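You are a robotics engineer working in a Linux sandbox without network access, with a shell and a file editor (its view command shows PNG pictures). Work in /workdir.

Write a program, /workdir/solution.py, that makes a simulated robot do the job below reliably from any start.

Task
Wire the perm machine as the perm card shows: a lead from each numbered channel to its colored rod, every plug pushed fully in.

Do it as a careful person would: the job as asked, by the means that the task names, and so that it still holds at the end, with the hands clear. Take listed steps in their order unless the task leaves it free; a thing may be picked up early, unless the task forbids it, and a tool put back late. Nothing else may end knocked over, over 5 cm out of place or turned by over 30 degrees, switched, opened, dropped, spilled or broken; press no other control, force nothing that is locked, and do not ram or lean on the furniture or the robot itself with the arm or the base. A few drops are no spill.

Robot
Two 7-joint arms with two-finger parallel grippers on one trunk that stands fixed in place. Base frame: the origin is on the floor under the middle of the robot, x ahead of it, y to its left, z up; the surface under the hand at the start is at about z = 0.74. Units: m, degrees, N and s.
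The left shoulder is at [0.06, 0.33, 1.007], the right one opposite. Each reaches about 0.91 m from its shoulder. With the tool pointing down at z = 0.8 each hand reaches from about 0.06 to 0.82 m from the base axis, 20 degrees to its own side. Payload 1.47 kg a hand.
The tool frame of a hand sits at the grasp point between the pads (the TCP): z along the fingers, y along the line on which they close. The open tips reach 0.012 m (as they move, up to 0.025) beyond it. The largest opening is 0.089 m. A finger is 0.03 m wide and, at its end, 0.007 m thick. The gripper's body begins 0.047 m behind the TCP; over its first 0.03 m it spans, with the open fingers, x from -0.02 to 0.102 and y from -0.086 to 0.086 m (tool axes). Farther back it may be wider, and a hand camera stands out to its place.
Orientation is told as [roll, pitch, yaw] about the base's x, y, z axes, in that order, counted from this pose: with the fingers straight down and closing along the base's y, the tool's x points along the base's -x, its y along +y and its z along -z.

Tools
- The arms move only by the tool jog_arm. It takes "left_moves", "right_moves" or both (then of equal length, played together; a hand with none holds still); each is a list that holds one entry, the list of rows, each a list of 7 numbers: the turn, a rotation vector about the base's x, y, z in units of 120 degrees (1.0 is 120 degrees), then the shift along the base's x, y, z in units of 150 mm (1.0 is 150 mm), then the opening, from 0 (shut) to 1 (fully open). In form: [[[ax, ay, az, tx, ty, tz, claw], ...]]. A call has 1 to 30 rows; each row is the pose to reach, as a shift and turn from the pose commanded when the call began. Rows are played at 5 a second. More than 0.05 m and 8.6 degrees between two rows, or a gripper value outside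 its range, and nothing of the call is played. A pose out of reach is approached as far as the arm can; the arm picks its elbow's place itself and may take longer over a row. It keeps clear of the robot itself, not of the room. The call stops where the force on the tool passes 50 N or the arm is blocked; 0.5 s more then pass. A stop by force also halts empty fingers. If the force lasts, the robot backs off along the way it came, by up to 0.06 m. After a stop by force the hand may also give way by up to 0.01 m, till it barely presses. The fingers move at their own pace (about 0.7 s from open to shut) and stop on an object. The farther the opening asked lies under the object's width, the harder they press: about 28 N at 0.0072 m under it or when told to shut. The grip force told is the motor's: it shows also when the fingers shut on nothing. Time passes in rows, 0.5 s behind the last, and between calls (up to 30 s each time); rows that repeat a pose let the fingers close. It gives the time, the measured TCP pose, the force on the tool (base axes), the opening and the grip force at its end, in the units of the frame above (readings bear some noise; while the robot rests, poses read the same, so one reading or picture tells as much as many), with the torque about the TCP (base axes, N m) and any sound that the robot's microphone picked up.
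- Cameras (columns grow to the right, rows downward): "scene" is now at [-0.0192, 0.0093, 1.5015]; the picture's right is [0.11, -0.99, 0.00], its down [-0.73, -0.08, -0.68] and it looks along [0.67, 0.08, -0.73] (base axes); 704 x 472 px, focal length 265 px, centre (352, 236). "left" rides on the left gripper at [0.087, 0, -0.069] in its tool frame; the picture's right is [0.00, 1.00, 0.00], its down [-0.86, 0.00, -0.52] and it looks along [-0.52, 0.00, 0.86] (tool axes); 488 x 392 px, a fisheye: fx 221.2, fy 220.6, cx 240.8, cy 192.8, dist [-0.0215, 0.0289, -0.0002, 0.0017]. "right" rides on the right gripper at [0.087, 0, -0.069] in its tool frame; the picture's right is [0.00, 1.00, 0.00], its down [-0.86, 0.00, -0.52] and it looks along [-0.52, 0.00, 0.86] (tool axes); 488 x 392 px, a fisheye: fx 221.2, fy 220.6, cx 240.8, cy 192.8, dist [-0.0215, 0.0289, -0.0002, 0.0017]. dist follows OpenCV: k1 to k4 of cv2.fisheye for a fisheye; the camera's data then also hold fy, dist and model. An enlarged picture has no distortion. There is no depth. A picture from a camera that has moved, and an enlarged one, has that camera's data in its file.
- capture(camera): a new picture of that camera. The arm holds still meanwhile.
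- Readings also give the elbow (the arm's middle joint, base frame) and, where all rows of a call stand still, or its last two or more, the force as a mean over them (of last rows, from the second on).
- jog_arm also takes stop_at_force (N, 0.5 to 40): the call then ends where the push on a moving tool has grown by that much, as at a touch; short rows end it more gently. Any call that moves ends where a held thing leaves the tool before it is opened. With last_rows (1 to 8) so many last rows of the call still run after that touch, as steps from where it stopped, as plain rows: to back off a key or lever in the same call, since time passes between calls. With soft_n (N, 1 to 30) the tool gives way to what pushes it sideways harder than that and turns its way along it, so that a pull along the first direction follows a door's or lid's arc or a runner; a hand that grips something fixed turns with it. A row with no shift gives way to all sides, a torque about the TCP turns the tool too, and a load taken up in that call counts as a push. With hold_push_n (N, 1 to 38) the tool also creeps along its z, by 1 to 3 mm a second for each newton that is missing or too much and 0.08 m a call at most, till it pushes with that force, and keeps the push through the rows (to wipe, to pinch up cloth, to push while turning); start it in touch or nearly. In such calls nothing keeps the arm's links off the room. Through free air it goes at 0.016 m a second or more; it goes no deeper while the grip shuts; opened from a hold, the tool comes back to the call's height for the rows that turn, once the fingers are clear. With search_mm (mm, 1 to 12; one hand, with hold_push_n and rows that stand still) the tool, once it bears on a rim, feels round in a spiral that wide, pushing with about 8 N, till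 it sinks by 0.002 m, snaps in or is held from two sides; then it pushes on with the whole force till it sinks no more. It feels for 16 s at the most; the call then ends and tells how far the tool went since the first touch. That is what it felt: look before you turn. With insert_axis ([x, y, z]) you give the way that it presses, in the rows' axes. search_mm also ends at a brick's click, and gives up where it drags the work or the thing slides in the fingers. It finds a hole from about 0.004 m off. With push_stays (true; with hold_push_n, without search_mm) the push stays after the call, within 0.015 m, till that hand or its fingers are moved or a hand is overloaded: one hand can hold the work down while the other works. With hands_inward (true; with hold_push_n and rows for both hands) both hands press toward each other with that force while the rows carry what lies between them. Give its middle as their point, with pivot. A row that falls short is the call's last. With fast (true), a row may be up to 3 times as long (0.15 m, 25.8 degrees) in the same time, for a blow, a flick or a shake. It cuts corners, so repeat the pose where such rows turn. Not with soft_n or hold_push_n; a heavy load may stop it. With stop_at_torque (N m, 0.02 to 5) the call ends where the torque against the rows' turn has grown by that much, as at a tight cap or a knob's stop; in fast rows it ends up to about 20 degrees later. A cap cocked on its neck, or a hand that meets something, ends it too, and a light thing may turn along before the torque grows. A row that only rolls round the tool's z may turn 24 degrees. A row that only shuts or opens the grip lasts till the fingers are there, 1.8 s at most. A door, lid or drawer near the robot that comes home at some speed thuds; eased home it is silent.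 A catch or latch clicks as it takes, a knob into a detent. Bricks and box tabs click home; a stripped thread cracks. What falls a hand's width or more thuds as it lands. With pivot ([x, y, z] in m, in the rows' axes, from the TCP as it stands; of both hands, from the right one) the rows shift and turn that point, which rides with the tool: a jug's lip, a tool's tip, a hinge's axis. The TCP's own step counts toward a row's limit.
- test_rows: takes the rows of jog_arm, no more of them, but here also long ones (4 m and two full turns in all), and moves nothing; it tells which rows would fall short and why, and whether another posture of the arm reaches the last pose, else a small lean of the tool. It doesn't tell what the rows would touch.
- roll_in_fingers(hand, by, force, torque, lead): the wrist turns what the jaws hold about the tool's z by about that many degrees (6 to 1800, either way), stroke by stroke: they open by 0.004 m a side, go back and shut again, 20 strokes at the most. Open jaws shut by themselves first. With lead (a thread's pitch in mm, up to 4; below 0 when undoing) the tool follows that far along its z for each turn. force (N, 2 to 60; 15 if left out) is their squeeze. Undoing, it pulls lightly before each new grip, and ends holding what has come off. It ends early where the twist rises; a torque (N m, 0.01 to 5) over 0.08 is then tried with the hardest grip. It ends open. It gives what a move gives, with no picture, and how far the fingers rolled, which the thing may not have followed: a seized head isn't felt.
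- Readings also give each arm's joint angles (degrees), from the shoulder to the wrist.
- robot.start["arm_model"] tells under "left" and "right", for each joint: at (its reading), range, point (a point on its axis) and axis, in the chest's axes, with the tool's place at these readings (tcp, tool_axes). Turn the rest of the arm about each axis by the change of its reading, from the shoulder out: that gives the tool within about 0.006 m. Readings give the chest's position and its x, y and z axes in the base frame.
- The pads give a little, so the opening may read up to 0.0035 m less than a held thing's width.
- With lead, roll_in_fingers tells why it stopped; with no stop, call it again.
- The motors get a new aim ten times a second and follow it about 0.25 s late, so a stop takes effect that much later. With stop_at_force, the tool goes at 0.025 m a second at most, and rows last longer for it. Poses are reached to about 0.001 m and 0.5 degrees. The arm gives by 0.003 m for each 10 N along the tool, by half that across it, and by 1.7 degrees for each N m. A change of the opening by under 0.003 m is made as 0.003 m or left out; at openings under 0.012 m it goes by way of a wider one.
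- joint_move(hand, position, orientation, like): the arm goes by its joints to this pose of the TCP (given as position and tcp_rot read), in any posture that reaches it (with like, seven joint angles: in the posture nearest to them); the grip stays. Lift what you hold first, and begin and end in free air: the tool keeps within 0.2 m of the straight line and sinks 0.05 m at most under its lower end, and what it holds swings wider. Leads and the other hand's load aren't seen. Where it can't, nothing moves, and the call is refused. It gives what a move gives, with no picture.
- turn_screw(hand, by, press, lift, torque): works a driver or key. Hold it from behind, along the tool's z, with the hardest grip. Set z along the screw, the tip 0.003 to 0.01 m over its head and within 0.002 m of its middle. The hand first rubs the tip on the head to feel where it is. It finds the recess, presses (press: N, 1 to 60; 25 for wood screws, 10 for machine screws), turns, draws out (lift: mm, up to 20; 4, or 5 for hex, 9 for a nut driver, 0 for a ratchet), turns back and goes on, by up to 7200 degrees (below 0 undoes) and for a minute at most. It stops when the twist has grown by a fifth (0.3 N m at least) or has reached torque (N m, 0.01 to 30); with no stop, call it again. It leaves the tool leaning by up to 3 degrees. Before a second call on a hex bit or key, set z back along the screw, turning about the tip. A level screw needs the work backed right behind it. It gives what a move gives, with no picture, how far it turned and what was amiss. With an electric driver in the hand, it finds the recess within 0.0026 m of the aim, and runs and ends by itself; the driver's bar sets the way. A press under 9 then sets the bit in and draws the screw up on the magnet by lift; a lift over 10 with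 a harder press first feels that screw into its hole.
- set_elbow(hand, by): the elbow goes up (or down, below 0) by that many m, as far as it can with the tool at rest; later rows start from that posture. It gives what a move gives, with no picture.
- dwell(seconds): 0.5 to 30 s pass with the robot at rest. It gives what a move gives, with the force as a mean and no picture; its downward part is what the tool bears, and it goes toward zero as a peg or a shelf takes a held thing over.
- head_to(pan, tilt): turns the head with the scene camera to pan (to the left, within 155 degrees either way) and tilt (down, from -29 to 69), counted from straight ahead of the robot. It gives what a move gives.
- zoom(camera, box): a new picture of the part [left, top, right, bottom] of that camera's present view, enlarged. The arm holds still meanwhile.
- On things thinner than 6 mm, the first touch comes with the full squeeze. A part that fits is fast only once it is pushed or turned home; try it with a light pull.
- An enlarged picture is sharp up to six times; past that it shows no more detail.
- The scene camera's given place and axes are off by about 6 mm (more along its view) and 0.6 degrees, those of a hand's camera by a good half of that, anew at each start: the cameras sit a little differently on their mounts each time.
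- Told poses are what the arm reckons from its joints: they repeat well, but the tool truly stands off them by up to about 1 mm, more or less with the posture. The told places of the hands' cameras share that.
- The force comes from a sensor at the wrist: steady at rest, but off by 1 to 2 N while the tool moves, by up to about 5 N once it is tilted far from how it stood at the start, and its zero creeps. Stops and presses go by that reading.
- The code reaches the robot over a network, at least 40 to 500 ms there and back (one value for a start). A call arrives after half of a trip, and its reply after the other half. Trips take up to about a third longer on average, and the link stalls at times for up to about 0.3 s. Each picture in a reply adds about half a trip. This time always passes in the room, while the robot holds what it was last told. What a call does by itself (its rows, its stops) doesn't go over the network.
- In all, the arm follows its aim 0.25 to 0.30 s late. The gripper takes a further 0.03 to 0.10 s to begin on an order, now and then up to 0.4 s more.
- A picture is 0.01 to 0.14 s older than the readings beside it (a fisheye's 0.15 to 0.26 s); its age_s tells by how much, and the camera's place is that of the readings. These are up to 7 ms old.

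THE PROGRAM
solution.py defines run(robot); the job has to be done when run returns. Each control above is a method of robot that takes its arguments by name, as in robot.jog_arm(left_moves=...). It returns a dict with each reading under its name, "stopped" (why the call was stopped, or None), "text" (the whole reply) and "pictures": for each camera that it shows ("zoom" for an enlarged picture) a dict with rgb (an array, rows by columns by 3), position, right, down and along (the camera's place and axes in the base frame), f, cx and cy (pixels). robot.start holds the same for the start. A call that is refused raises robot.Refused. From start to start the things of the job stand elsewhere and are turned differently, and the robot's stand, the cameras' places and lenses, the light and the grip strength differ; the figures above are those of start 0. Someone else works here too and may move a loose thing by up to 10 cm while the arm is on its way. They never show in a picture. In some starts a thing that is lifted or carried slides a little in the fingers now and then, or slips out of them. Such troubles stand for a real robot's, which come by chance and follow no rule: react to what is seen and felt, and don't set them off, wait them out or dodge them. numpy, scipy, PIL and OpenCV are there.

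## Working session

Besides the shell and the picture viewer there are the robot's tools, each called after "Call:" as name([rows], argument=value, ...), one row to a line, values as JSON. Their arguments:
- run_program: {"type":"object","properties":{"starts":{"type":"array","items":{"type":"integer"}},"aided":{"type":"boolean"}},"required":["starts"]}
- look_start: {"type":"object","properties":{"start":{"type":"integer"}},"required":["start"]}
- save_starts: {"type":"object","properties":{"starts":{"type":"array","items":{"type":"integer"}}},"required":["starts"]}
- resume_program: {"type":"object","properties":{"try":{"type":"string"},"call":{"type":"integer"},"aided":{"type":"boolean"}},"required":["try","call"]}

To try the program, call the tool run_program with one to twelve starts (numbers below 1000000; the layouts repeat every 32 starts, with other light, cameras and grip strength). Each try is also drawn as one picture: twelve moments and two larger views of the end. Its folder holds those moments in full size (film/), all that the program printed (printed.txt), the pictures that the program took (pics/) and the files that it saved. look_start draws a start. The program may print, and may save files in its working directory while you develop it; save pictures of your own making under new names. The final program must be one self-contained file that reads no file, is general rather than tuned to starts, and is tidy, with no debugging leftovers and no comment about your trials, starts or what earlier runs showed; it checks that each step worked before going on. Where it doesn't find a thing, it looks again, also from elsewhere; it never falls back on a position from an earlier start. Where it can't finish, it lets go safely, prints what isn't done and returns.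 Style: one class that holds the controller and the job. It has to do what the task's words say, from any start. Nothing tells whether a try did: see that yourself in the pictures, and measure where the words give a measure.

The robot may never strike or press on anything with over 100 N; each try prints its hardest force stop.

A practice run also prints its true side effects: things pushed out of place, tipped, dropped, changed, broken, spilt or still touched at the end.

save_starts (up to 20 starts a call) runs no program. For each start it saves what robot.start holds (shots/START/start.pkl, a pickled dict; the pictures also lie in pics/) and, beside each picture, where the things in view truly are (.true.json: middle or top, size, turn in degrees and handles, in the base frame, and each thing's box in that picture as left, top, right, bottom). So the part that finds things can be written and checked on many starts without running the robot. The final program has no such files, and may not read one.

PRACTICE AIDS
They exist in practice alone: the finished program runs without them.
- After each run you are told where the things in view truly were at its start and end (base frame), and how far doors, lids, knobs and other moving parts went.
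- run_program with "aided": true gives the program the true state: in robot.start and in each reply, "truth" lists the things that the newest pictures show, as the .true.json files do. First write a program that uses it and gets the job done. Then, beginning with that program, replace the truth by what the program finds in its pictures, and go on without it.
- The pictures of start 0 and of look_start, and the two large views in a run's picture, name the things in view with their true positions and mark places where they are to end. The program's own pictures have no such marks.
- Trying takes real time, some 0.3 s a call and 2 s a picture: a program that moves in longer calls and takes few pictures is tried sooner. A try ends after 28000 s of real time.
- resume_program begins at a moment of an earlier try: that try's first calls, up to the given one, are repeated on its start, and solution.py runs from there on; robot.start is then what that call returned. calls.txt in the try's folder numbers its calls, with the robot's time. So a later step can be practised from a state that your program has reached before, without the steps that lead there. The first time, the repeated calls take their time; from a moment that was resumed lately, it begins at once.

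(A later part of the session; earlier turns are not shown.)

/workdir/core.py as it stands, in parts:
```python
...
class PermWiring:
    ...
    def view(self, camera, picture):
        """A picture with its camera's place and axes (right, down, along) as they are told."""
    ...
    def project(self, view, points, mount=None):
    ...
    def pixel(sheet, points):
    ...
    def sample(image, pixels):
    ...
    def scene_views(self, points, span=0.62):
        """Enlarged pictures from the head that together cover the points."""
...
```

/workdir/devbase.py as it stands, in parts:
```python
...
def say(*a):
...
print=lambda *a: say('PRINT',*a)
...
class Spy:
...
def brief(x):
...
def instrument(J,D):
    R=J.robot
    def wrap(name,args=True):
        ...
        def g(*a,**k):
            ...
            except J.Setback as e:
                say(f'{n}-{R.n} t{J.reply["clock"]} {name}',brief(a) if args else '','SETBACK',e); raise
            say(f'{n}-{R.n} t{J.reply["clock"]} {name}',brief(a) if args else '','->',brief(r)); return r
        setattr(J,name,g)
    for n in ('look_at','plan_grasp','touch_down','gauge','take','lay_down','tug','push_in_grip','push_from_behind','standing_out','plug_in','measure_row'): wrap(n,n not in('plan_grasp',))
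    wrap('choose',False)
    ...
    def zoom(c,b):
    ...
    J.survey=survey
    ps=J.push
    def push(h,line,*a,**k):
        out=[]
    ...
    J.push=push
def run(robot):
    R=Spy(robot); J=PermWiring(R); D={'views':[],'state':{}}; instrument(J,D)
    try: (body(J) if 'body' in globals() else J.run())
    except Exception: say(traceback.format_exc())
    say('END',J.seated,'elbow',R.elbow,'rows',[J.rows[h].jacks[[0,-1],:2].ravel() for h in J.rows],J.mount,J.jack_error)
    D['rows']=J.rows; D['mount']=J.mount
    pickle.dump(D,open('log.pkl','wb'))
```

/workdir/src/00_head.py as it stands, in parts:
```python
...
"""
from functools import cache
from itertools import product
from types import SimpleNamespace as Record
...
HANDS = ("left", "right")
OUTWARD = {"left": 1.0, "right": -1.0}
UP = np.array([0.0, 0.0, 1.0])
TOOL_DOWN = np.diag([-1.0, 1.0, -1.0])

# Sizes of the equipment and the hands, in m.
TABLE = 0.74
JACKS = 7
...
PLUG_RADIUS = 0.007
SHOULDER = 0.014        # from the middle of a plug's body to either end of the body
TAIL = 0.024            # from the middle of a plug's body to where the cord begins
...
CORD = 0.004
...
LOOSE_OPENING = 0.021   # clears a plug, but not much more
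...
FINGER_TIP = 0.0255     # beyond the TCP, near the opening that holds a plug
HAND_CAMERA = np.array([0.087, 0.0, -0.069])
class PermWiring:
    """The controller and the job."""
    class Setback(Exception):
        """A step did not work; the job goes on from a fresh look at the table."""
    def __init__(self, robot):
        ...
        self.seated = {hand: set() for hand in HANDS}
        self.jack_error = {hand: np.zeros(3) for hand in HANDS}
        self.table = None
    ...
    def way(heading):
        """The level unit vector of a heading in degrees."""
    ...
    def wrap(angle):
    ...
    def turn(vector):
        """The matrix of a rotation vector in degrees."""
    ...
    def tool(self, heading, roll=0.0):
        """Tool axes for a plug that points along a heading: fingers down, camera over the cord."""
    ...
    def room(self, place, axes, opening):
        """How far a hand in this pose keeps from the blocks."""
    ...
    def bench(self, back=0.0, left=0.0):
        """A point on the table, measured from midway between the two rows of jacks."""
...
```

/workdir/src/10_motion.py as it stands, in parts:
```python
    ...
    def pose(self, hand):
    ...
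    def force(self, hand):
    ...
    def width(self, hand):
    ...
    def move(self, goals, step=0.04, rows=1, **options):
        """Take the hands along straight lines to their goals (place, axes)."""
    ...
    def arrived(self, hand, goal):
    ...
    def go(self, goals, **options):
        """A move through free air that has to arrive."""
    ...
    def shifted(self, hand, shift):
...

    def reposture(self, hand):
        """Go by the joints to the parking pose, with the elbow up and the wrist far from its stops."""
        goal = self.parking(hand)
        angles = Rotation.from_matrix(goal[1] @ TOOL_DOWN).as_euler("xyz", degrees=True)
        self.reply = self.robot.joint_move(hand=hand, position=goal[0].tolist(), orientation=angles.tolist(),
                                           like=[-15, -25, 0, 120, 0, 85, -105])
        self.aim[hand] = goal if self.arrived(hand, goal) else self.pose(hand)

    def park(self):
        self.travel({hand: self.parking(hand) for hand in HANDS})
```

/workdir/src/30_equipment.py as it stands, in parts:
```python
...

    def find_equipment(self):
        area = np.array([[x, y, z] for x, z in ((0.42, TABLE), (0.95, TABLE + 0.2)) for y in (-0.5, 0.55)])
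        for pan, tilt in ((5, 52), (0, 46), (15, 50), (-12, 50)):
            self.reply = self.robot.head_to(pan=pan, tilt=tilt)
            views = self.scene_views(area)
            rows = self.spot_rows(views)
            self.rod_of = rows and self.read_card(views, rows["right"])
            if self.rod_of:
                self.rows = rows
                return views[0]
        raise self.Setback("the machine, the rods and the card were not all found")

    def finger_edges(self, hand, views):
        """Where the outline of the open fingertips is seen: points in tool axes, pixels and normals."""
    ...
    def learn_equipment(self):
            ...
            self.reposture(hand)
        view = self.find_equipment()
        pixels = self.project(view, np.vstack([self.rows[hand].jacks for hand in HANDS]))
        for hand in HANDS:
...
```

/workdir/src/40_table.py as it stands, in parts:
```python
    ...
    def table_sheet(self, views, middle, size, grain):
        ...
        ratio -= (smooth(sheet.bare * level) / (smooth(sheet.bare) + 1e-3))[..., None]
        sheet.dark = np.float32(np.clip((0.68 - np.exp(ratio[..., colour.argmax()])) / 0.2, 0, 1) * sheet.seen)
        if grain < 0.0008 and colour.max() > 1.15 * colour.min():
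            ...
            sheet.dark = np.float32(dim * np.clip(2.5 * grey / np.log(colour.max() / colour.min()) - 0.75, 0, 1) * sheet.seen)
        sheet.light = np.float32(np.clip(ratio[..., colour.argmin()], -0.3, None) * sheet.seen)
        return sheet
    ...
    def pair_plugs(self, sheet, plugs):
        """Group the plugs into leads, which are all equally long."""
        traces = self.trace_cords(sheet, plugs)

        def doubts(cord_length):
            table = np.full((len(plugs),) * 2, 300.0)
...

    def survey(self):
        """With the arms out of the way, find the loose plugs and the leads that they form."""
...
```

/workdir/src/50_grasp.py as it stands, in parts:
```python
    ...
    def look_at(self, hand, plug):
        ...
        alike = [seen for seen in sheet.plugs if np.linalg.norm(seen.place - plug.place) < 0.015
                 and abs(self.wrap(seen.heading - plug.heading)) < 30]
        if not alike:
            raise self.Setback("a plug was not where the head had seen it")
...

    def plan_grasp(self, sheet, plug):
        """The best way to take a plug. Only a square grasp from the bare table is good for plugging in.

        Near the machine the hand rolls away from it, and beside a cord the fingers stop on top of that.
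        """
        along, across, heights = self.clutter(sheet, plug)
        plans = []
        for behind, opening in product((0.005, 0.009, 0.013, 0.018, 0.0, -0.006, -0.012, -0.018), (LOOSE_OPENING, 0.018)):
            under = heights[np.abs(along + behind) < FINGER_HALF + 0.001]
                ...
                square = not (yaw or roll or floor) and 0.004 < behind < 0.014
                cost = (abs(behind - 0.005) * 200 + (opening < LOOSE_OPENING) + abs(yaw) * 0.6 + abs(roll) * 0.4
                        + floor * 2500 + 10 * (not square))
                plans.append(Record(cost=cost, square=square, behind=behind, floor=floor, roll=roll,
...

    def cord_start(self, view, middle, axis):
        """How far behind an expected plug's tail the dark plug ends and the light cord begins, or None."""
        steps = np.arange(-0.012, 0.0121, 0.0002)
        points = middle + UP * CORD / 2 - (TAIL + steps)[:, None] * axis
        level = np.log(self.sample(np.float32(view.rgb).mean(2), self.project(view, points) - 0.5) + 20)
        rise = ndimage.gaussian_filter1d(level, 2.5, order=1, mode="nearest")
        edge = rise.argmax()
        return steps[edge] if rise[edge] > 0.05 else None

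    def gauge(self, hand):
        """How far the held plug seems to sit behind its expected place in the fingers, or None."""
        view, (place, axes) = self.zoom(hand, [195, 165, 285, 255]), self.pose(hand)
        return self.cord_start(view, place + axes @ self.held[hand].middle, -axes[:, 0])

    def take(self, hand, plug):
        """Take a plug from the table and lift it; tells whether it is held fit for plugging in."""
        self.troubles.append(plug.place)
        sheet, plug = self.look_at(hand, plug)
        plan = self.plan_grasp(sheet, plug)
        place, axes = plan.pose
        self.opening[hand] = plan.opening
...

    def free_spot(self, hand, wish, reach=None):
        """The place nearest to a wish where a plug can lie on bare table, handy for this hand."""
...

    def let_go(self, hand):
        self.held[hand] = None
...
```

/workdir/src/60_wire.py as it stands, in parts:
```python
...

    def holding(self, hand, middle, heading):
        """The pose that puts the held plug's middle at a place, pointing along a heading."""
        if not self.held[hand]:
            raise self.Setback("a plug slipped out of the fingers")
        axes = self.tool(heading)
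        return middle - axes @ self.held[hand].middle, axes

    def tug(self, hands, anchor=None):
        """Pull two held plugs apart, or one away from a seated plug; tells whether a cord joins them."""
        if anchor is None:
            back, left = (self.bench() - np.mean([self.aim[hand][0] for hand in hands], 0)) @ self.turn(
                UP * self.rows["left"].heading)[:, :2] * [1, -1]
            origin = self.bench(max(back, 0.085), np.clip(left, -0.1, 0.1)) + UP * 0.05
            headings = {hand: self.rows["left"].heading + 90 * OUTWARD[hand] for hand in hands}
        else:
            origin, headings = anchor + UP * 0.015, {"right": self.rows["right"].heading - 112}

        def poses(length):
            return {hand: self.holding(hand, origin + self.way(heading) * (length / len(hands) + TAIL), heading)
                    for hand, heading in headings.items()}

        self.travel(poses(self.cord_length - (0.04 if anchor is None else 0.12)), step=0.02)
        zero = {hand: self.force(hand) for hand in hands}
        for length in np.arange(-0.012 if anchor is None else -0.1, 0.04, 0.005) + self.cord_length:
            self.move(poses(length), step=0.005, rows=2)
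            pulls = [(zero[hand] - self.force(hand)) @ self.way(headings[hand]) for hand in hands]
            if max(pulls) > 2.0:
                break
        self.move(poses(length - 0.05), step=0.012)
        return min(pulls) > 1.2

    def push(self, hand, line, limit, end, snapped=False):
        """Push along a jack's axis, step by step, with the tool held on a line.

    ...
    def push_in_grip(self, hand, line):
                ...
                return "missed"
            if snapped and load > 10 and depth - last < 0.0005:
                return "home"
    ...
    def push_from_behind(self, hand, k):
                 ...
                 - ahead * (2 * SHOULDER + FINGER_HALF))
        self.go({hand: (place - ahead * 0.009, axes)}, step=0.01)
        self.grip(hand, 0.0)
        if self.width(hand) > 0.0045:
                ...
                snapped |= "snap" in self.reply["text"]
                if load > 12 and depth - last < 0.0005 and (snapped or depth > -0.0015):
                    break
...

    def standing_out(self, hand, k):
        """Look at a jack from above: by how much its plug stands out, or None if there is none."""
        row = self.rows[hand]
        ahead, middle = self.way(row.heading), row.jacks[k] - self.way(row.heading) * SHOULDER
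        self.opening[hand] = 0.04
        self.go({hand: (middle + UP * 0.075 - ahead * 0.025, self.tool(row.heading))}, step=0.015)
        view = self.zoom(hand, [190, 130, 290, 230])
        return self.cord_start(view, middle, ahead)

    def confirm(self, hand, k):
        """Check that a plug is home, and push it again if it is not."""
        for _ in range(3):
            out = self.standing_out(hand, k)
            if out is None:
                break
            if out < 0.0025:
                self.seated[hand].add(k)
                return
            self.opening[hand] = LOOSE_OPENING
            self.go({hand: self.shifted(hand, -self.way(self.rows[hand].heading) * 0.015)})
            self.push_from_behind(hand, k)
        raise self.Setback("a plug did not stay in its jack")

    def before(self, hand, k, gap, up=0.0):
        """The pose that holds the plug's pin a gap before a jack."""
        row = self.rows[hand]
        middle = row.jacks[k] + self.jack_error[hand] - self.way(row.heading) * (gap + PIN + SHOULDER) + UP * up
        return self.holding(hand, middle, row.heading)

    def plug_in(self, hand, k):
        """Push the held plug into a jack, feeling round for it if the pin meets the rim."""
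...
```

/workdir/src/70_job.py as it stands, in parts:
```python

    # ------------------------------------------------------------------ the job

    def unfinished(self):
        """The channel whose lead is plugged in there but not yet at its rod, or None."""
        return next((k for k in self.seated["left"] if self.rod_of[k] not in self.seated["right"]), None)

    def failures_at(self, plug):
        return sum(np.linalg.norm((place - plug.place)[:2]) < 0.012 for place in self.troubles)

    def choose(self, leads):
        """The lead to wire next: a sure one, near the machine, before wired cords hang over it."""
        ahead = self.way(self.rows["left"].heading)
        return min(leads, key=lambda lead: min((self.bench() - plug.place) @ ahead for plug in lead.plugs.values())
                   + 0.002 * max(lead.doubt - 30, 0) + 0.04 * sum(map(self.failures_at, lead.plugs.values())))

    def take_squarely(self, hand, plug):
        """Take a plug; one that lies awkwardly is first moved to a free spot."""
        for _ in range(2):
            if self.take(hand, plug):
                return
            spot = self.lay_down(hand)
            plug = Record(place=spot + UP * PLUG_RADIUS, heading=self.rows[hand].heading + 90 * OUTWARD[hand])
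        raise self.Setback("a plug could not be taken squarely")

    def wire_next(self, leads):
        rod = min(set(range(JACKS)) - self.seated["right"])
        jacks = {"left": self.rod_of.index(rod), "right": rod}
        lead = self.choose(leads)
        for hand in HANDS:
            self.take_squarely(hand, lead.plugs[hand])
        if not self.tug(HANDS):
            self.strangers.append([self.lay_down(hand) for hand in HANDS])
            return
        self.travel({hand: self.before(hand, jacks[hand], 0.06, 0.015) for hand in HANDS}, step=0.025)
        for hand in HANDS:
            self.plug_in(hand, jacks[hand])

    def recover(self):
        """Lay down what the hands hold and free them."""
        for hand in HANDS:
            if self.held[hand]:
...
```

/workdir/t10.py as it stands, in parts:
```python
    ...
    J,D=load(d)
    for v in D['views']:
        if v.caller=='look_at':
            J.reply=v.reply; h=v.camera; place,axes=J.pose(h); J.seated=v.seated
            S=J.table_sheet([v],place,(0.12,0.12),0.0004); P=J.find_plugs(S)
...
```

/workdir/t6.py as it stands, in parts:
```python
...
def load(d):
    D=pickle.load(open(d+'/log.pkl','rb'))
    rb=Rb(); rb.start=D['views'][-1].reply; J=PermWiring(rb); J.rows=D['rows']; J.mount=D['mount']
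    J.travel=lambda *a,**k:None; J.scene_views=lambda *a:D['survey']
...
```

View /workdir/pics/a.png

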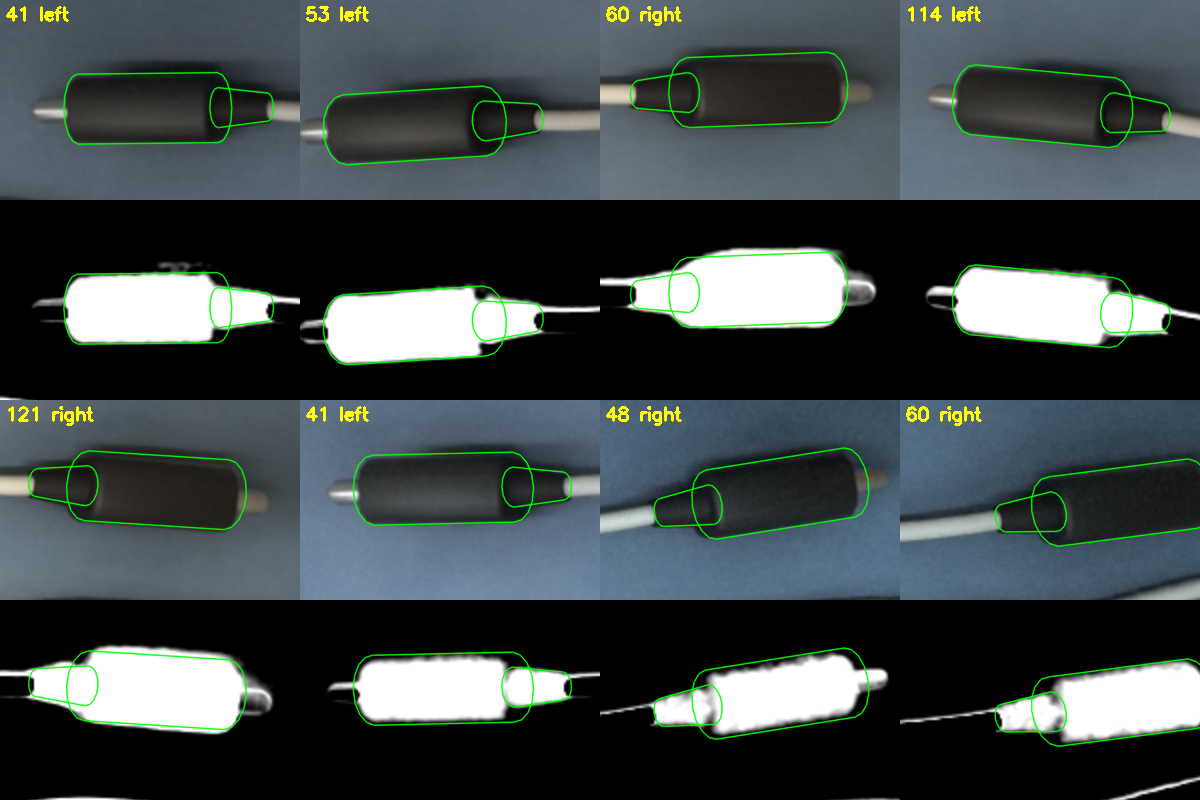

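View /workdir/pics/b.png

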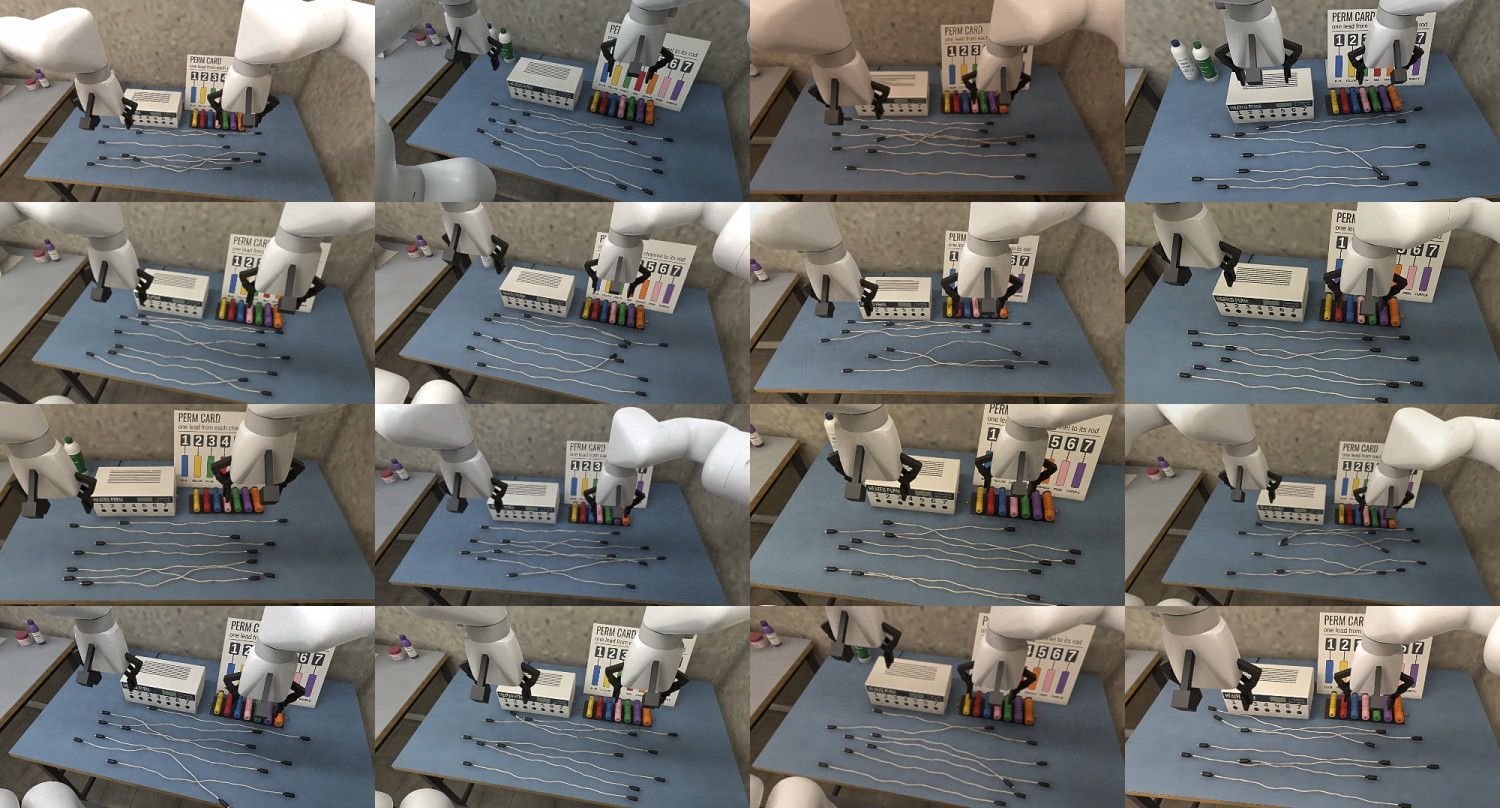

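```bash
cd /workdir && python3 - <<'E'
def sub(p,a,b):
    s=open(p).read(); assert s.count(a)==1,(p,a,s.count(a)); open(p,'w').write(s.replace(a,b))
def span(p,a,b,new):
    s=open(p).read(); i=s.index(a); j=s.index(b,i) if b else len(s); open(p,'w').write(s[:i]+new+s[j:])

p='src/00_head.py'
sub(p,'OUTWARD = {"left": 1.0, "right": -1.0}\n','OTHER = {"left": "right", "right": "left"}\nOUTWARD = {"left": 1.0, "right": -1.0}\n')
sub(p,'TOOL_DOWN = np.diag([-1.0, 1.0, -1.0])\n','TOOL_DOWN = np.diag([-1.0, 1.0, -1.0])\nPOSTURE = [-15, -25, 0, 120, 0, 85, -105]   # joint angles with the elbow up and the wrist far from its stops\n')
sub(p,"        self.jack_error =","        self.proud = set()\n        self.jack_error =")

p='src/10_motion.py'
span(p,'    def reposture',None,'''    def reposture(self, hand):
        """Go by the joints to the parking pose, in the usual posture."""
        goal = self.parking(hand)
        angles = Rotation.from_matrix(goal[1] @ TOOL_DOWN).as_euler("xyz", degrees=True)
        self.reply = self.robot.joint_move(hand=hand, position=goal[0].tolist(), orientation=angles.tolist(), like=POSTURE)
        self.aim[hand] = goal if self.arrived(hand, goal) else self.pose(hand)

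    def park(self):
        """Take both arms out of the way, and set right an arm that has wound itself up."""
        try:
            self.travel({hand: self.parking(hand) for hand in HANDS})
        except self.Setback:
            self.move({hand: self.shifted(hand, UP * max(TABLE + 0.3 - self.aim[hand][0][2], 0)) for hand in HANDS})
        for hand in HANDS:
            wound = np.abs(np.subtract(self.reply[hand + "_joint angles"], POSTURE)).max() > 50
            if (wound or not self.arrived(hand, self.parking(hand))) and self.pose(hand)[0][2] > TABLE + 0.25:
                self.reposture(hand)
''')

p='src/40_table.py'
span(p,"        sheet.dark = np.float32(np.clip((0.68","        sheet.light =",'''        brightness = np.exp(ratio[..., colour.argmax()])
        dark = np.clip((0.68 - brightness) / 0.2, 0, 1)
        if grain < 0.0008 and colour.max() > 1.15 * colour.min():
            # Seen from near, a shadow keeps the table's tint and a plug does not.
            grey = cv2.GaussianBlur(ratio[..., colour.argmin()] - ratio[..., colour.argmax()], (0, 0), 1)
            grey = np.clip(2.5 * grey / np.log(colour.max() / colour.min()) - 0.75, 0, 1)
            dark = 0.35 * dark + 0.65 * grey * np.clip((0.9 - brightness) / 0.2, 0, 1)
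        sheet.dark = np.float32(dark * sheet.seen)
''')
sub(p,'''        """Group the plugs into leads, which are all equally long."""
''','''        """Group the plugs into leads, which are all equally long."""
        if len(plugs) < 2:
            return []
''')
span(p,"    def survey(self)",None,'''    def search(self, known):
        """Look over the table with the hands' cameras for plugs that are not among the known ones."""
        for hand in HANDS:
            for back, left in ((0.09, 0.12), (0.09, 0.40), (0.28, 0.40), (0.28, 0.12)):
                spot = self.bench(back, left * OUTWARD[hand])
                self.travel({hand: (spot + UP * 0.22, self.tool(self.across(hand)))})
                sheet = self.table_sheet([self.zoom(hand, [90, 30, 390, 230])], spot, (0.4, 0.4), 0.001)
                for plug in self.find_plugs(sheet):
                    if all(np.linalg.norm(plug.place - other.place) > 0.015 for other in known):
                        known = known + [plug]
            self.park()
        return known

    def survey(self):
        """With the arms out of the way, find the loose plugs and the leads that they form."""
        self.park()
        area = np.array([self.bench(back, left) for back in (-0.05, 0.39) for left in (-0.55, 0.55)])
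        sheet = self.table = self.table_sheet(self.scene_views(area), self.bench(0.17), (1.3, 0.56), 0.001)
        wide = cv2.findNonZero(cv2.erode(np.uint8(sheet.bare), np.ones((25, 25))))
        if wide is None:
            raise self.Setback("the table was not seen")
        top = cv2.fillConvexPoly(np.zeros(sheet.bare.shape, np.uint8), cv2.convexHull(wide), 1)
        sheet.top = cv2.dilate(top, np.ones((31, 31))) > 0
        sheet.dark *= sheet.top
        sheet.plugs = self.find_plugs(sheet)[:2 * JACKS + 2]
        leads = self.pair_plugs(sheet, sheet.plugs)
        missing = len(sheet.plugs) < sum(JACKS - len(jacks) for jacks in self.seated.values())
        if missing and (self.unfinished() or all(lead.doubt > 100 for lead in leads)):
            sheet.plugs = self.search(sheet.plugs)[:2 * JACKS + 2]
            leads = self.pair_plugs(sheet, sheet.plugs)
        return leads
''')

p='src/00_head.py'
s=open(p).read()
s+='''
    def across(self, hand):
        """The heading along the rows toward a hand's own side."""
        return self.rows[hand].heading + 90 * OUTWARD[hand]
'''
open(p,'w').write(s)

p='src/50_grasp.py'
sub(p,"< 0.015\n                 and abs(self.wrap(seen.heading - plug.heading)) < 30]","< 0.025\n                 and abs(self.wrap(seen.heading - plug.heading)) < 45]")
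sub(p,"def plan_grasp(self, sheet, plug):","def plan_grasp(self, sheet, plug, failures):")
sub(p,'''beside a cord the fingers stop on top of that.
''','''beside a cord the fingers stop on top of that.
        After a failure another part of the plug is tried.
''')
sub(p,"        plans = []\n","        wish, plans = (0.005, 0.013, -0.012, 0.018)[failures % 4], []\n")
sub(p,'''                cost = (abs(behind - 0.005) * 200 + (opening < LOOSE_OPENING) + abs(yaw) * 0.6 + abs(roll) * 0.4
                        + floor * 2500 + 10 * (not square))''','''                cost = (abs(behind - wish) * (1500 if failures else 200) + (opening < LOOSE_OPENING)
                        + abs(yaw) * 0.6 + abs(roll) * 0.4 + floor * 2500 + 10 * (not square))''')
span(p,"    def cord_start","    def gauge",'''    def cord_start(self, view, middle, axis):
        """How far behind an expected plug's tail the dark plug ends and the light cord begins, or None."""
        steps, image = np.arange(-0.018, 0.0151, 0.0002), np.log(np.float32(view.rgb).mean(2) + 20)
        points = (middle + UP * CORD / 2 - (TAIL + steps)[:, None] * axis
                  + np.array([-0.001, 0.0, 0.001])[:, None, None] * np.cross(UP, axis))
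        level = self.sample(image, self.project(view, points) - 0.5).max(0) - np.median(image[:len(image) // 3])
        rise = ndimage.gaussian_filter1d(level, 2.5, order=1, mode="nearest")
        edges = [i for i in range(25, len(steps) - 13)
                 if rise[i] > 0.05 and level[i - 25:i - 4].max() < -0.1 and level[i + 4:i + 13].mean() > 0.1]
        return steps[max(edges, key=rise.__getitem__)] if edges else None

''')
sub(p,'''        self.troubles.append(plug.place)
        sheet, plug = self.look_at(hand, plug)
        plan = self.plan_grasp(sheet, plug)
''','''        failures = self.failures_at(plug)
        self.troubles.append(plug.place)
        sheet, plug = self.look_at(hand, plug)
        plan = self.plan_grasp(sheet, plug, failures)
''')
sub(p,'''    def take(self, hand, plug):''','''    def failures_at(self, plug):
        return sum(np.linalg.norm(place - plug.place) < 0.012 for place in self.troubles)

    def take(self, hand, plug):''')
span(p,"    def free_spot","    def let_go",'''    def holding(self, hand, middle, heading):
        """The pose that puts the held plug's middle at a place, pointing along a heading."""
        if not self.held[hand]:
            raise self.Setback("a plug slipped out of the fingers")
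        axes = self.tool(heading)
        return middle - axes @ self.held[hand].middle, axes

    def free_spot(self, hand, wish):
        """The place nearest to a wish where the held plug can lie on bare table, within its cord's reach."""
        taken = cv2.blur(np.float32(~self.table.bare), (61, 41))
        spots = np.array([self.bench(back, left * OUTWARD[hand]) for back in np.arange(0.035, 0.32, 0.005)
                          for left in np.arange(0.16, 0.5, 0.01)])
        cost = np.linalg.norm((spots - wish)[:, :2], axis=1) + 2.0 * self.sample(taken, self.pixel(self.table, spots))
        for end in (self.anchor(hand), self.pose(OTHER[hand])[0] if self.held[OTHER[hand]] else None):
            if end is not None:
                cost += 10 * np.maximum(np.linalg.norm(spots - end, axis=1) - self.cord_length + 0.02, 0)
        return next(spot for spot in spots[np.argsort(cost)]
                    if self.room(spot + UP * FINGER_TIP, self.tool(self.across(hand)), LOOSE_OPENING) > 0.02)

    def lay_down(self, hand, wish=None):
        """Put the held plug on a free spot and take the hand away; gives the plug as it should lie."""
        spot = self.free_spot(hand, self.aim[hand][0] if wish is None else wish)
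        plug = Record(place=spot + UP * PLUG_RADIUS, heading=self.across(hand))
        place, axes = self.holding(hand, plug.place, plug.heading)
        place[2] = max(place[2], TABLE + FINGER_TIP)
        self.travel({hand: (place + UP * 0.03, axes)}, step=0.02)
        self.touch_down(hand, (place, axes))
        self.let_go(hand)
        return plug

''')

p='src/60_wire.py'
span(p,"    def holding","    def push(",'''    def tug(self, hands, anchor=None):
        """Pull two held plugs apart, or one away from a seated plug's tail; tells whether a cord joins them."""
        if anchor is None:
            offset = np.mean([self.aim[hand][0] for hand in hands], 0) - self.bench()
            ahead, left, _ = offset @ self.turn(UP * self.rows["left"].heading)
            origin = self.bench(np.clip(-ahead, 0.085, 0.28), np.clip(left, -0.1, 0.1)) + UP * 0.05
            headings, slack = {hand: self.across(hand) for hand in hands}, 0.02
        else:
            origin = anchor + UP * 0.015
            headings, slack = {hand: self.across(hand) + 20 * OUTWARD[hand] for hand in hands}, 0.06

        def poses(length):
            return {hand: self.holding(hand, origin + self.way(heading) * (length / len(hands) + TAIL), heading)
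                    for hand, heading in headings.items()}

        self.travel(poses(self.cord_length - 2 * slack), step=0.02)
        zero = {hand: self.force(hand) for hand in hands}
        for length in np.arange(-slack, 0.04, 0.005) + self.cord_length:
            self.move(poses(length), step=0.005, rows=2)
            pulls = [(zero[hand] - self.force(hand)) @ self.way(headings[hand]) for hand in hands]
            if max(pulls) > 2.0:
                break
        self.move(poses(length - 0.05), step=0.012)
        return min(pulls) > 1.2

''')
sub(p,"def push(self, hand, line, limit, end, snapped=False):","def push(self, hand, line, limit, end):")
sub(p,"if snapped and load > 10 and depth - last < 0.0005:","if snapped and load > 17 and depth - last < 0.0005:")
sub(p,"if load > 12 and depth - last < 0.0005 and","if load > 17 and depth - last < 0.0005 and")
sub(p,"        self.go({hand: (place - ahead * 0.009, axes)}, step=0.01)\n","        self.opening[hand] = LOOSE_OPENING\n        self.go({hand: (place - ahead * 0.009, axes)}, step=0.01)\n")
span(p,"    def standing_out","    def before",'''    def standing_out(self, hand, k):
        """Look at a jack from above: by how much its plug stands out, or None if there is none."""
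        row = self.rows[hand]
        ahead, middle = self.way(row.heading), row.jacks[k] + self.jack_error[hand] - self.way(row.heading) * SHOULDER
        for back in (0.03, 0.045):
            self.go({hand: (middle + UP * 0.075 - ahead * back, self.tool(row.heading))}, step=0.02)
            out = self.cord_start(self.zoom(hand, [190, 130, 290, 250]), middle, ahead)
            if out is not None:
                return out
        return None

    def confirm(self, hand, k):
        """Check that a plug is home, and push it again if it stands out."""
        for pushes_left in (2, 1, 0):
            out = self.standing_out(hand, k)
            self.proud.discard((hand, k))
            if out is None:
                self.seated[hand].discard(k)
                raise self.Setback("a plug did not stay in its jack")
            self.seated[hand].add(k)
            if out < 0.003:
                return
            self.proud.add((hand, k))
            if pushes_left:
                self.push_from_behind(hand, k)

''')
span(p,"    def plug_in",None,'''    def check_grip(self, hand):
        """Make sure that the plug still sits in the fingers, and allow for a small slide."""
        slid = self.gauge(hand) if self.held[hand] else None
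        if slid is None or abs(slid) > 0.003 or abs(self.width(hand) - 2 * PLUG_RADIUS) > 0.0015:
            raise self.Setback("a plug slid or slipped in the fingers")
        self.held[hand].middle[0] += slid

    def plug_in(self, hand, k):
        """Push the held plug into a jack, feeling round for it if the pin meets the rim."""
        self.go({hand: self.before(hand, k, 0.015)}, step=0.02)
        self.check_grip(hand)
        for left, up in ((0, 0), (0, 1), (0, -1), (1, 0), (-1, 0), (1, 1), (-1, 1), (1, -1), (-1, -1), (0, 2)):
            place, axes = self.before(hand, k, 0.0)
            ahead, place = -axes[:, 0], place + (axes[:, 1] * left + UP * up) * 0.003
            self.go({hand: (place - ahead * 0.003, axes)}, step=0.006)
            result = self.push_in_grip(hand, (place, axes))
            self.ease(hand, axes)
            if result != "missed":
                break
            self.move({hand: (place - ahead * 0.005, axes)}, step=0.004)
        else:
            raise self.Setback("a pin did not find its jack")
        aside = (self.pose(hand)[0] - self.before(hand, k, 0.0)[0]) @ axes[:, 1]
        self.jack_error[hand] += 0.5 * np.clip(aside, -0.002, 0.002) * axes[:, 1]
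        self.held[hand] = None
        self.seated[hand].add(k)
        self.grip(hand, LOOSE_OPENING)
        if result != "home":
            self.push_from_behind(hand, k)
        self.confirm(hand, k)
''')

open('src/70_job.py','w').write('''
    # ------------------------------------------------------------------ the job

    def open_leads(self):
        """The jacks, by hand, of each lead of the card that is not yet plugged in at both ends."""
        leads = [{"left": self.rod_of.index(rod), "right": rod} for rod in range(len(self.rod_of))]
        return [jacks for jacks in leads if any(k not in self.seated[hand] for hand, k in jacks.items())]

    def unfinished(self):
        """For a lead that is plugged in at one end only: the hand for its loose end, and its jacks."""
        return next(((hand, jacks) for jacks in self.open_leads() for hand in HANDS
                     if jacks[OTHER[hand]] in self.seated[OTHER[hand]]), None)

    def anchor(self, hand):
        """Where the cord leaves the seated plug of a lead that this hand has to finish, or None."""
        loose, jacks = self.unfinished() or (None, None)
        if loose != hand:
            return None
        row = self.rows[OTHER[hand]]
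        return row.jacks[jacks[OTHER[hand]]] - self.way(row.heading) * (SHOULDER + TAIL)

    def take_squarely(self, hand, plug):
        """Take a plug; one that lies awkwardly is first moved to a free spot."""
        for _ in range(2):
            if self.take(hand, plug):
                return
            plug = self.lay_down(hand)
        self.troubles.append(plug.place)
        raise self.Setback("a plug could not be taken squarely")

    def drag(self, hand, plug, far_end=None):
        """Pull a lead along by one plug, to bring its far end out from where it is hidden or hemmed in."""
        corners = [self.bench(back, 0.48 * OUTWARD[hand]) for back in (0.08, 0.3)]
        wish = max(corners, key=lambda corner: np.linalg.norm(corner - (far_end or plug).place))
        if far_end:
            line = wish - far_end.place
            wish = far_end.place + line * min((self.cord_length + 2 * TAIL + 0.07) / np.linalg.norm(line), 1)
        self.take(hand, plug)
        self.lay_down(hand, wish)

    def finish(self, leads):
        """Plug in the loose end of a lead whose other end is seated."""
        hand, jacks = self.unfinished()
        anchor = self.anchor(hand)

        def doubt(plug):
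            paired = any(lead.doubt < 100 and any(plug is end for end in lead.plugs.values()) for lead in leads)
            tried = any(np.linalg.norm(np.subtract(pair, [anchor, plug.place]), axis=1).max() < 0.03
                        for pair in self.strangers)
            too_far = np.linalg.norm(plug.place - anchor) > self.cord_length + TAIL + 0.02
            return np.linalg.norm(plug.place - self.last_held[hand]) + 0.2 * paired + tried + 2 * too_far

        if not self.table.plugs:
            raise self.Setback("the loose end of a lead was not found")
        self.take_squarely(hand, min(self.table.plugs, key=doubt))
        if not self.tug([hand], anchor):
            self.strangers.append((anchor, self.lay_down(hand).place))
            return
        self.travel({hand: self.before(hand, jacks[hand], 0.06, 0.015)}, step=0.025)
        self.plug_in(hand, jacks[hand])

    def wire(self, lead, jacks):
        """Take both ends of a lead, prove that they belong together, and plug them in."""
        self.take_squarely("left", lead.plugs["left"])
        self.make_way("left", lead.plugs["right"].place, 0.32)
        self.take_squarely("right", lead.plugs["right"])
        if not self.tug(HANDS):
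            self.strangers.append([self.lay_down(hand).place for hand in HANDS])
            return
        goals = {hand: self.before(hand, jacks[hand], 0.06, 0.015) for hand in HANDS}
        crowding = max(0.24 - np.linalg.norm(goals["left"][0] - goals["right"][0]), 0)
        goals["right"] = (goals["right"][0] + self.way(self.across("right")) * crowding, goals["right"][1])
        self.travel(goals, step=0.025)
        self.check_grip("right")
        self.plug_in("left", jacks["left"])
        self.make_way("left", self.rows["right"].jacks[jacks["right"]], 0.22)
        self.plug_in("right", jacks["right"])

    def make_way(self, hand, place, distance):
        """Move a hand outward till it is at least a distance to the side of a place."""
        outward = self.way(self.across(hand))
        lack = distance - (self.aim[hand][0] - place) @ outward
        if lack > 0:
            self.travel({hand: self.shifted(hand, outward * lack + UP * 0.03)}, step=0.02)

    def choose(self, leads):
        """The lead to wire next: a sure one, near the machine, before wired cords hang over it."""
        ahead = self.way(self.rows["left"].heading)
        return min(leads, key=lambda lead: min((self.bench() - plug.place) @ ahead for plug in lead.plugs.values())
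                   + 0.002 * max(lead.doubt - 30, 0) + 0.04 * sum(map(self.failures_at, lead.plugs.values())))

    def advance(self):
        """Look at the table and take the job one step further."""
        leads = self.survey()
        if self.unfinished():
            self.finish(leads)
        elif leads:
            lead = self.choose(leads)
            free, stuck = sorted(HANDS, key=lambda hand: self.failures_at(lead.plugs[hand]))
            if self.failures_at(lead.plugs[stuck]) % 3 == 2:
                self.troubles.append(lead.plugs[stuck].place)
                self.drag(free, lead.plugs[free], lead.plugs[stuck])
            else:
                self.wire(lead, self.open_leads()[0])
        elif self.table.plugs:
            plug = min(self.table.plugs, key=self.failures_at)
            self.drag(HANDS[int(plug.place[1] < self.bench()[1])], plug)
        else:
            raise self.Setback("no loose lead was found")

    def inspect(self):
        """Look at every plug once more, since later work may have pulled at it."""
        for hand in HANDS:
            for k in range(JACKS)[::int(OUTWARD[hand])]:
                self.confirm(hand, k)
            self.travel({hand: self.parking(hand)})

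    def free_hands(self):
        """Lay down what the hands hold and raise them."""
        for hand in HANDS:
            with suppress(self.Setback, self.robot.Refused):
                if self.held[hand]:
                    self.lay_down(hand)
            with suppress(self.robot.Refused):
                if self.held[hand] or self.aim[hand][0][2] < TABLE + 0.1:
                    self.let_go(hand)

    def run(self):
        """Work till all is wired and checked, or till many rounds in a row have gained nothing."""
        most, idle, checked = 0, 0, False
        while not checked and idle < 10:
            try:
                if not self.rod_of:
                    self.learn_equipment()
                if self.open_leads():
                    self.advance()
                if not self.open_leads():
                    self.inspect()
                    checked = True
            except (self.Setback, self.robot.Refused) as setback:
                print("Setback:", setback)
                self.free_hands()
            count = sum(map(len, self.seated.values()))
            most, idle = max(most, count), 0 if count > most else idle + 1
        with suppress(self.Setback, self.robot.Refused):
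            self.park()
        self.report(checked)

    def report(self, checked):
        if not self.rod_of:
            print("Not done: the machine, the rods and the card could not be made out.")
        for jacks in self.open_leads():
            print(f"Not done: channel {jacks['left'] + 1} is not wired to rod {jacks['right'] + 1} from the left.")
        for hand, k in sorted(self.proud):
            print(f"Not done: the plug in {'channel' if hand == 'left' else 'rod'} {k + 1} is not fully in.")
        if checked and not self.proud:
            print("All leads are wired as the card shows.")
        elif self.rod_of and not self.open_leads() and not checked:
            print("Not done: the last look at the plugs.")
''')
sub('src/00_head.py',"from functools import cache\n","from contextlib import suppress\nfrom functools import cache\n")

p='src/30_equipment.py'
span(p,"    def find_equipment","    def finger_edges",'''    def find_equipment(self):
        """The rows of jacks, roughly, the card's wiring, and the view in which they were seen."""
        area = np.array([[x, y, z] for x, z in ((0.42, TABLE), (0.95, TABLE + 0.2)) for y in (-0.5, 0.55)])
        for pan, tilt in ((5, 52), (0, 46), (15, 50), (-12, 50)):
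            self.reply = self.robot.head_to(pan=pan, tilt=tilt)
            views = self.scene_views(area)
            rows = self.spot_rows(views)
            rod_of = rows and self.read_card(views, rows["right"])
            if rod_of:
                return rows, rod_of, views[0]
        raise self.Setback("the machine, the rods and the card were not all found")

''')
sub(p,"        view = self.find_equipment()\n","        self.rows, rod_of, view = self.find_equipment()\n")
s=open(p).read(); open(p,'w').write(s.rstrip('\n')+"\n        self.rod_of = rod_of\n")
open('src/90_tail.py','w').write('\n\ndef run(robot):\n    PermWiring(robot).run()\n')
E
python3 - <<'E'
p='/workdir/devbase.py'; s=open(p).read()
s=s.replace("'standing_out','plug_in','measure_row')","'standing_out','plug_in','measure_row','finish','drag','search','reposture','go')")
s=s.replace("            say(f'{n}-{R.n} t{J.reply[\"clock\"]} {name}',brief(a) if args else '','->',brief(r)); return r","            if name!='go': say(f'{n}-{R.n} t{J.reply[\"clock\"]} {name}',brief(a) if args else '','->',brief(r),*(['w',J.width(a[0])] if name in('gauge','take') else []))\n            return r")
s=s.replace("say(f'{n}-{R.n} t{J.reply[\"clock\"]} {name}',brief(a) if args else '','SETBACK',e); raise","say(f'{n}-{R.n} t{J.reply[\"clock\"]} {name}',brief(a) if args else '','SETBACK',e,*([(brief(J.pose(h)[0]),J.reply[h+'_tcp_rot'],J.reply[h+'_joint angles']) for h in a[0]] if name=='go' else [])); raise")
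s=s.replace("n not in('plan_grasp',))","n not in('plan_grasp','finish','search'))")
s=s.replace("    ps=J.push\n","""    pl=J.play
    def play(paths,**k):
        r=pl(paths,**k); c=[f.function for f in inspect.stack(0)[1:8]]
        f={h:np.linalg.norm(J.force(h)) for h in paths}
        if 'push' not in c and 'ease' not in c and 'touch_down' not in c and max(f.values())>(2.0 if 'tug' in c else 4.0): say('   force',R.n,[x for x in c if x not in('g','move','go','<genexpr>')][:2],{h:J.force(h).round(1).tolist() for h in paths})
        return r
    J.play=play
    ps=J.push
""")
s=s.replace("    pickle.dump(D,open('log.pkl','wb'))","    for v in D['views']: v.rgb=cv2.imencode('.jpg',v.rgb,[1,97,cv2.IMWRITE_JPEG_SAMPLING_FACTOR,cv2.IMWRITE_JPEG_SAMPLING_FACTOR_444])[1]\n    pickle.dump(D,open('log.pkl','wb'))")
open(p,'w').write(s)
p='/workdir/t6.py'; s=open(p).read()
s=s.replace("    rb=Rb();","    for v in D['views']:\n        if v.rgb.ndim<3: v.rgb=cv2.imdecode(v.rgb,1)\n    rb=Rb();")
open(p,'w').write(s)
E
./build.sh && python3 t10.py runs/022_start8 runs/022_start1 && cat > t9.py <<'E'
import sys
from t6 import *
for d in sys.argv[1:]:
    J,D=load(d)
    for v in D['views']:
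        if v.caller in('gauge','standing_out'):
            J.reply=v.reply; h=v.camera; place,axes=J.pose(h)
            if v.caller=='gauge':
                mid=place+axes@v.held[h].middle; ax=-axes[:,0]
            else:
                r=J.rows[h]; ax=J.way(r.heading); k=np.linalg.norm((r.jacks-place)[:,:2],axis=1).argmin(); mid=r.jacks[k]-ax*SHOULDER
            print(v.n,v.caller,h,J.cord_start(v,mid,ax))
E
python3 t9.py runs/022_start8 runs/022_start1; df -h /workdir | tail -1; du -sh runs
```

```text
57 gauge left -1.0755285551056204e-16
64 gauge right -1.0755285551056204e-16
74 gauge left -0.0008000000000001027
86 standing_out left 0.0017999999999998816
88 gauge right 0.0009999999999998864
104 standing_out right -0.0010000000000001015
118 gauge left -0.00040000000000010513
125 gauge right -1.0755285551056204e-16
135 gauge left -0.0010000000000001015
147 standing_out left 0.0011999999999998852
149 gauge right -1.0755285551056204e-16
184 standing_out right 0.001399999999999884
45 gauge left -0.00020000000000010634
64 gauge right -1.0755285551056204e-16
74 gauge left -0.0018000000000000967
/dev/vda        252G  2.2G   80G   3% /
722M	runs
```

Call:
run_program(starts=[8,1,3])

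```text
start 8: the program ran to its end; ended at 708 s after 628 calls; force stops 0; side effects: none; picture: runs/023_start8/film.png
truly, at the start (base frame, m): perm lead middle [0.392, 0.026, 0.743]; perm lead plug middle [0.366, 0.33, 0.747], turned 163.0 degrees; perm lead plug middle [0.392, -0.274, 0.747], turned 0.0 degrees; perm lead middle [0.415, 0.084, 0.743]; perm lead plug middle [0.384, 0.393, 0.747], turned 23.0 degrees; perm lead plug middle [0.446, -0.224, 0.747], turned 24.0 degrees; perm lead middle [0.401, 0.086, 0.742]; perm lead plug middle [0.419, 0.394, 0.747], turned 161.0 degrees; perm lead plug middle [0.382, -0.222, 0.747], turned 21.0 degrees; perm lead middle [0.488, 0.078, 0.742]; perm lead plug middle [0.487, 0.389, 0.747], turned 161.0 degrees; perm lead plug middle [0.489, -0.233, 0.747], turned 94.0 degrees; perm lead middle [0.525, 0.01, 0.742]; perm lead plug middle [0.527, 0.32, 0.747], turned 44.0 degrees; perm lead plug middle [0.521, -0.301, 0.747], turned 160.0 degrees; perm lead middle [0.584, 0.131, 0.742]
truly, at the end (base frame, m): perm lead middle [0.527, -0.062, 0.758]; perm lead plug middle [0.645, 0.164, 0.78], turned -85.0 degrees; perm lead plug middle [0.646, -0.275, 0.78], turned -92.0 degrees; perm lead middle [0.53, 0.024, 0.757]; perm lead plug middle [0.644, 0.245, 0.78], turned -5.0 degrees; perm lead plug middle [0.646, -0.195, 0.78], turned 116.0 degrees; perm lead middle [0.503, -0.066, 0.755]; perm lead plug middle [0.646, 0.085, 0.78], turned -80.0 degrees; perm lead plug middle [0.646, -0.235, 0.78], turned 173.0 degrees; perm lead middle [0.506, -0.013, 0.753]; perm lead plug middle [0.644, 0.125, 0.78], turned -34.0 degrees; perm lead plug middle [0.646, -0.155, 0.78], turned 132.0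 degrees; perm lead middle [0.529, 0.104, 0.754]; perm lead plug middle [0.644, 0.325, 0.78], turned 27.0 degrees; perm lead plug middle [0.646, -0.115, 0.78], turned 129.0 degrees; perm lead middle [0.573, 0.086, 0.753]

start 1: the program ran to its end; ended at 1454 s after 838 calls; force stops 0; side effects: none; picture: runs/023_start1/film.png
truly, at the start (base frame, m): perm lead middle [0.333, 0.107, 0.742]; perm lead plug middle [0.354, 0.411, 0.747], turned 149.0 degrees; perm lead plug middle [0.315, -0.199, 0.747], turned 9.0 degrees; perm lead middle [0.355, 0.198, 0.743]; perm lead plug middle [0.393, 0.505, 0.747], turned 155.0 degrees; perm lead plug middle [0.308, -0.107, 0.747], turned 10.0 degrees; perm lead middle [0.415, 0.08, 0.742]; perm lead plug middle [0.426, 0.391, 0.747], turned 160.0 degrees; perm lead plug middle [0.406, -0.23, 0.747], turned 17.0 degrees; perm lead middle [0.559, 0.207, 0.742]; perm lead plug middle [0.55, 0.517, 0.747], turned 162.0 degrees; perm lead plug middle [0.582, -0.103, 0.747], turned 168.0 degrees; perm lead middle [0.459, 0.085, 0.743]; perm lead plug middle [0.478, 0.393, 0.747], turned -101.0 degrees; perm lead plug middle [0.46, -0.225, 0.747], turned 160.0 degrees; perm lead middle [0.483, 0.179, 0.743]
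truly, at the end (base frame, m): perm lead middle [0.452, 0.033, 0.756]; perm lead plug middle [0.596, 0.185, 0.78], turned -83.0 degrees; perm lead plug middle [0.596, -0.135, 0.78], turned 115.0 degrees; perm lead middle [0.48, 0.127, 0.759]; perm lead plug middle [0.596, 0.345, 0.78], turned 83.0 degrees; perm lead plug middle [0.596, -0.095, 0.78], turned 133.0 degrees; perm lead middle [0.45, 0.082, 0.754]; perm lead plug middle [0.596, 0.225, 0.78], turned 66.0 degrees; perm lead plug middle [0.596, -0.055, 0.78], turned -155.0 degrees; perm lead middle [0.479, 0.238, 0.753]; perm lead plug middle [0.596, 0.385, 0.78], turned -84.0 degrees; perm lead plug middle [0.596, 0.065, 0.78], turned -96.0 degrees; perm lead middle [0.452, 0.107, 0.743]; perm lead plug middle [0.521, 0.4, 0.748], turned -129.0 degrees; perm lead plug middle [0.46, -0.201, 0.747], turned 170.0 degrees; perm lead middle [0.484, 0.199, 0.753]

start 3: the program ran to its end; ended at 898 s after 686 calls; force stops 0; side effects: none; picture: runs/023_start3/film.png
truly, at the start (base frame, m): perm lead middle [0.315, 0.047, 0.742]; perm lead plug middle [0.336, 0.357, 0.747], turned 24.0 degrees; perm lead plug middle [0.293, -0.263, 0.747], turned 15.0 degrees; perm lead middle [0.283, -0.042, 0.742]; perm lead plug middle [0.301, 0.269, 0.747], turned 157.0 degrees; perm lead plug middle [0.265, -0.352, 0.747], turned 15.0 degrees; perm lead middle [0.344, -0.105, 0.742]; perm lead plug middle [0.354, 0.205, 0.747], turned 160.0 degrees; perm lead plug middle [0.334, -0.416, 0.747], turned 17.0 degrees; perm lead middle [0.45, 0.02, 0.743]; perm lead plug middle [0.509, 0.324, 0.747], turned 11.0 degrees; perm lead plug middle [0.319, -0.248, 0.747], turned 138.0 degrees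; perm lead middle [0.41, -0.115, 0.742]; perm lead plug middle [0.415, 0.196, 0.747], turned 54.0 degrees; perm lead plug middle [0.405, -0.425, 0.747], turned 158.0 degrees; perm lead middle [0.55, -0.162, 0.742]
truly, at the end (base frame, m): perm lead middle [0.427, -0.074, 0.76]; perm lead plug middle [0.546, 0.145, 0.78], turned -89.0 degrees; perm lead plug middle [0.546, -0.295, 0.78], turned 96.0 degrees; perm lead middle [0.402, -0.173, 0.755]; perm lead plug middle [0.544, -0.015, 0.779], turned 7.0 degrees; perm lead plug middle [0.546, -0.335, 0.78], turned 114.0 degrees; perm lead middle [0.41, -0.12, 0.754]; perm lead plug middle [0.544, 0.025, 0.779], turned 8.0 degrees; perm lead plug middle [0.546, -0.255, 0.78], turned 165.0 degrees; perm lead middle [0.408, -0.043, 0.754]; perm lead plug middle [0.546, 0.105, 0.78], turned 81.0 degrees; perm lead plug middle [0.546, -0.175, 0.78], turned -147.0 degrees; perm lead middle [0.429, 0.007, 0.755]; perm lead plug middle [0.546, 0.225, 0.78], turned -87.0 degrees; perm lead plug middle [0.546, -0.215, 0.78], turned 154.0 degrees; perm lead middle [0.396, -0.251, 0.742]
```

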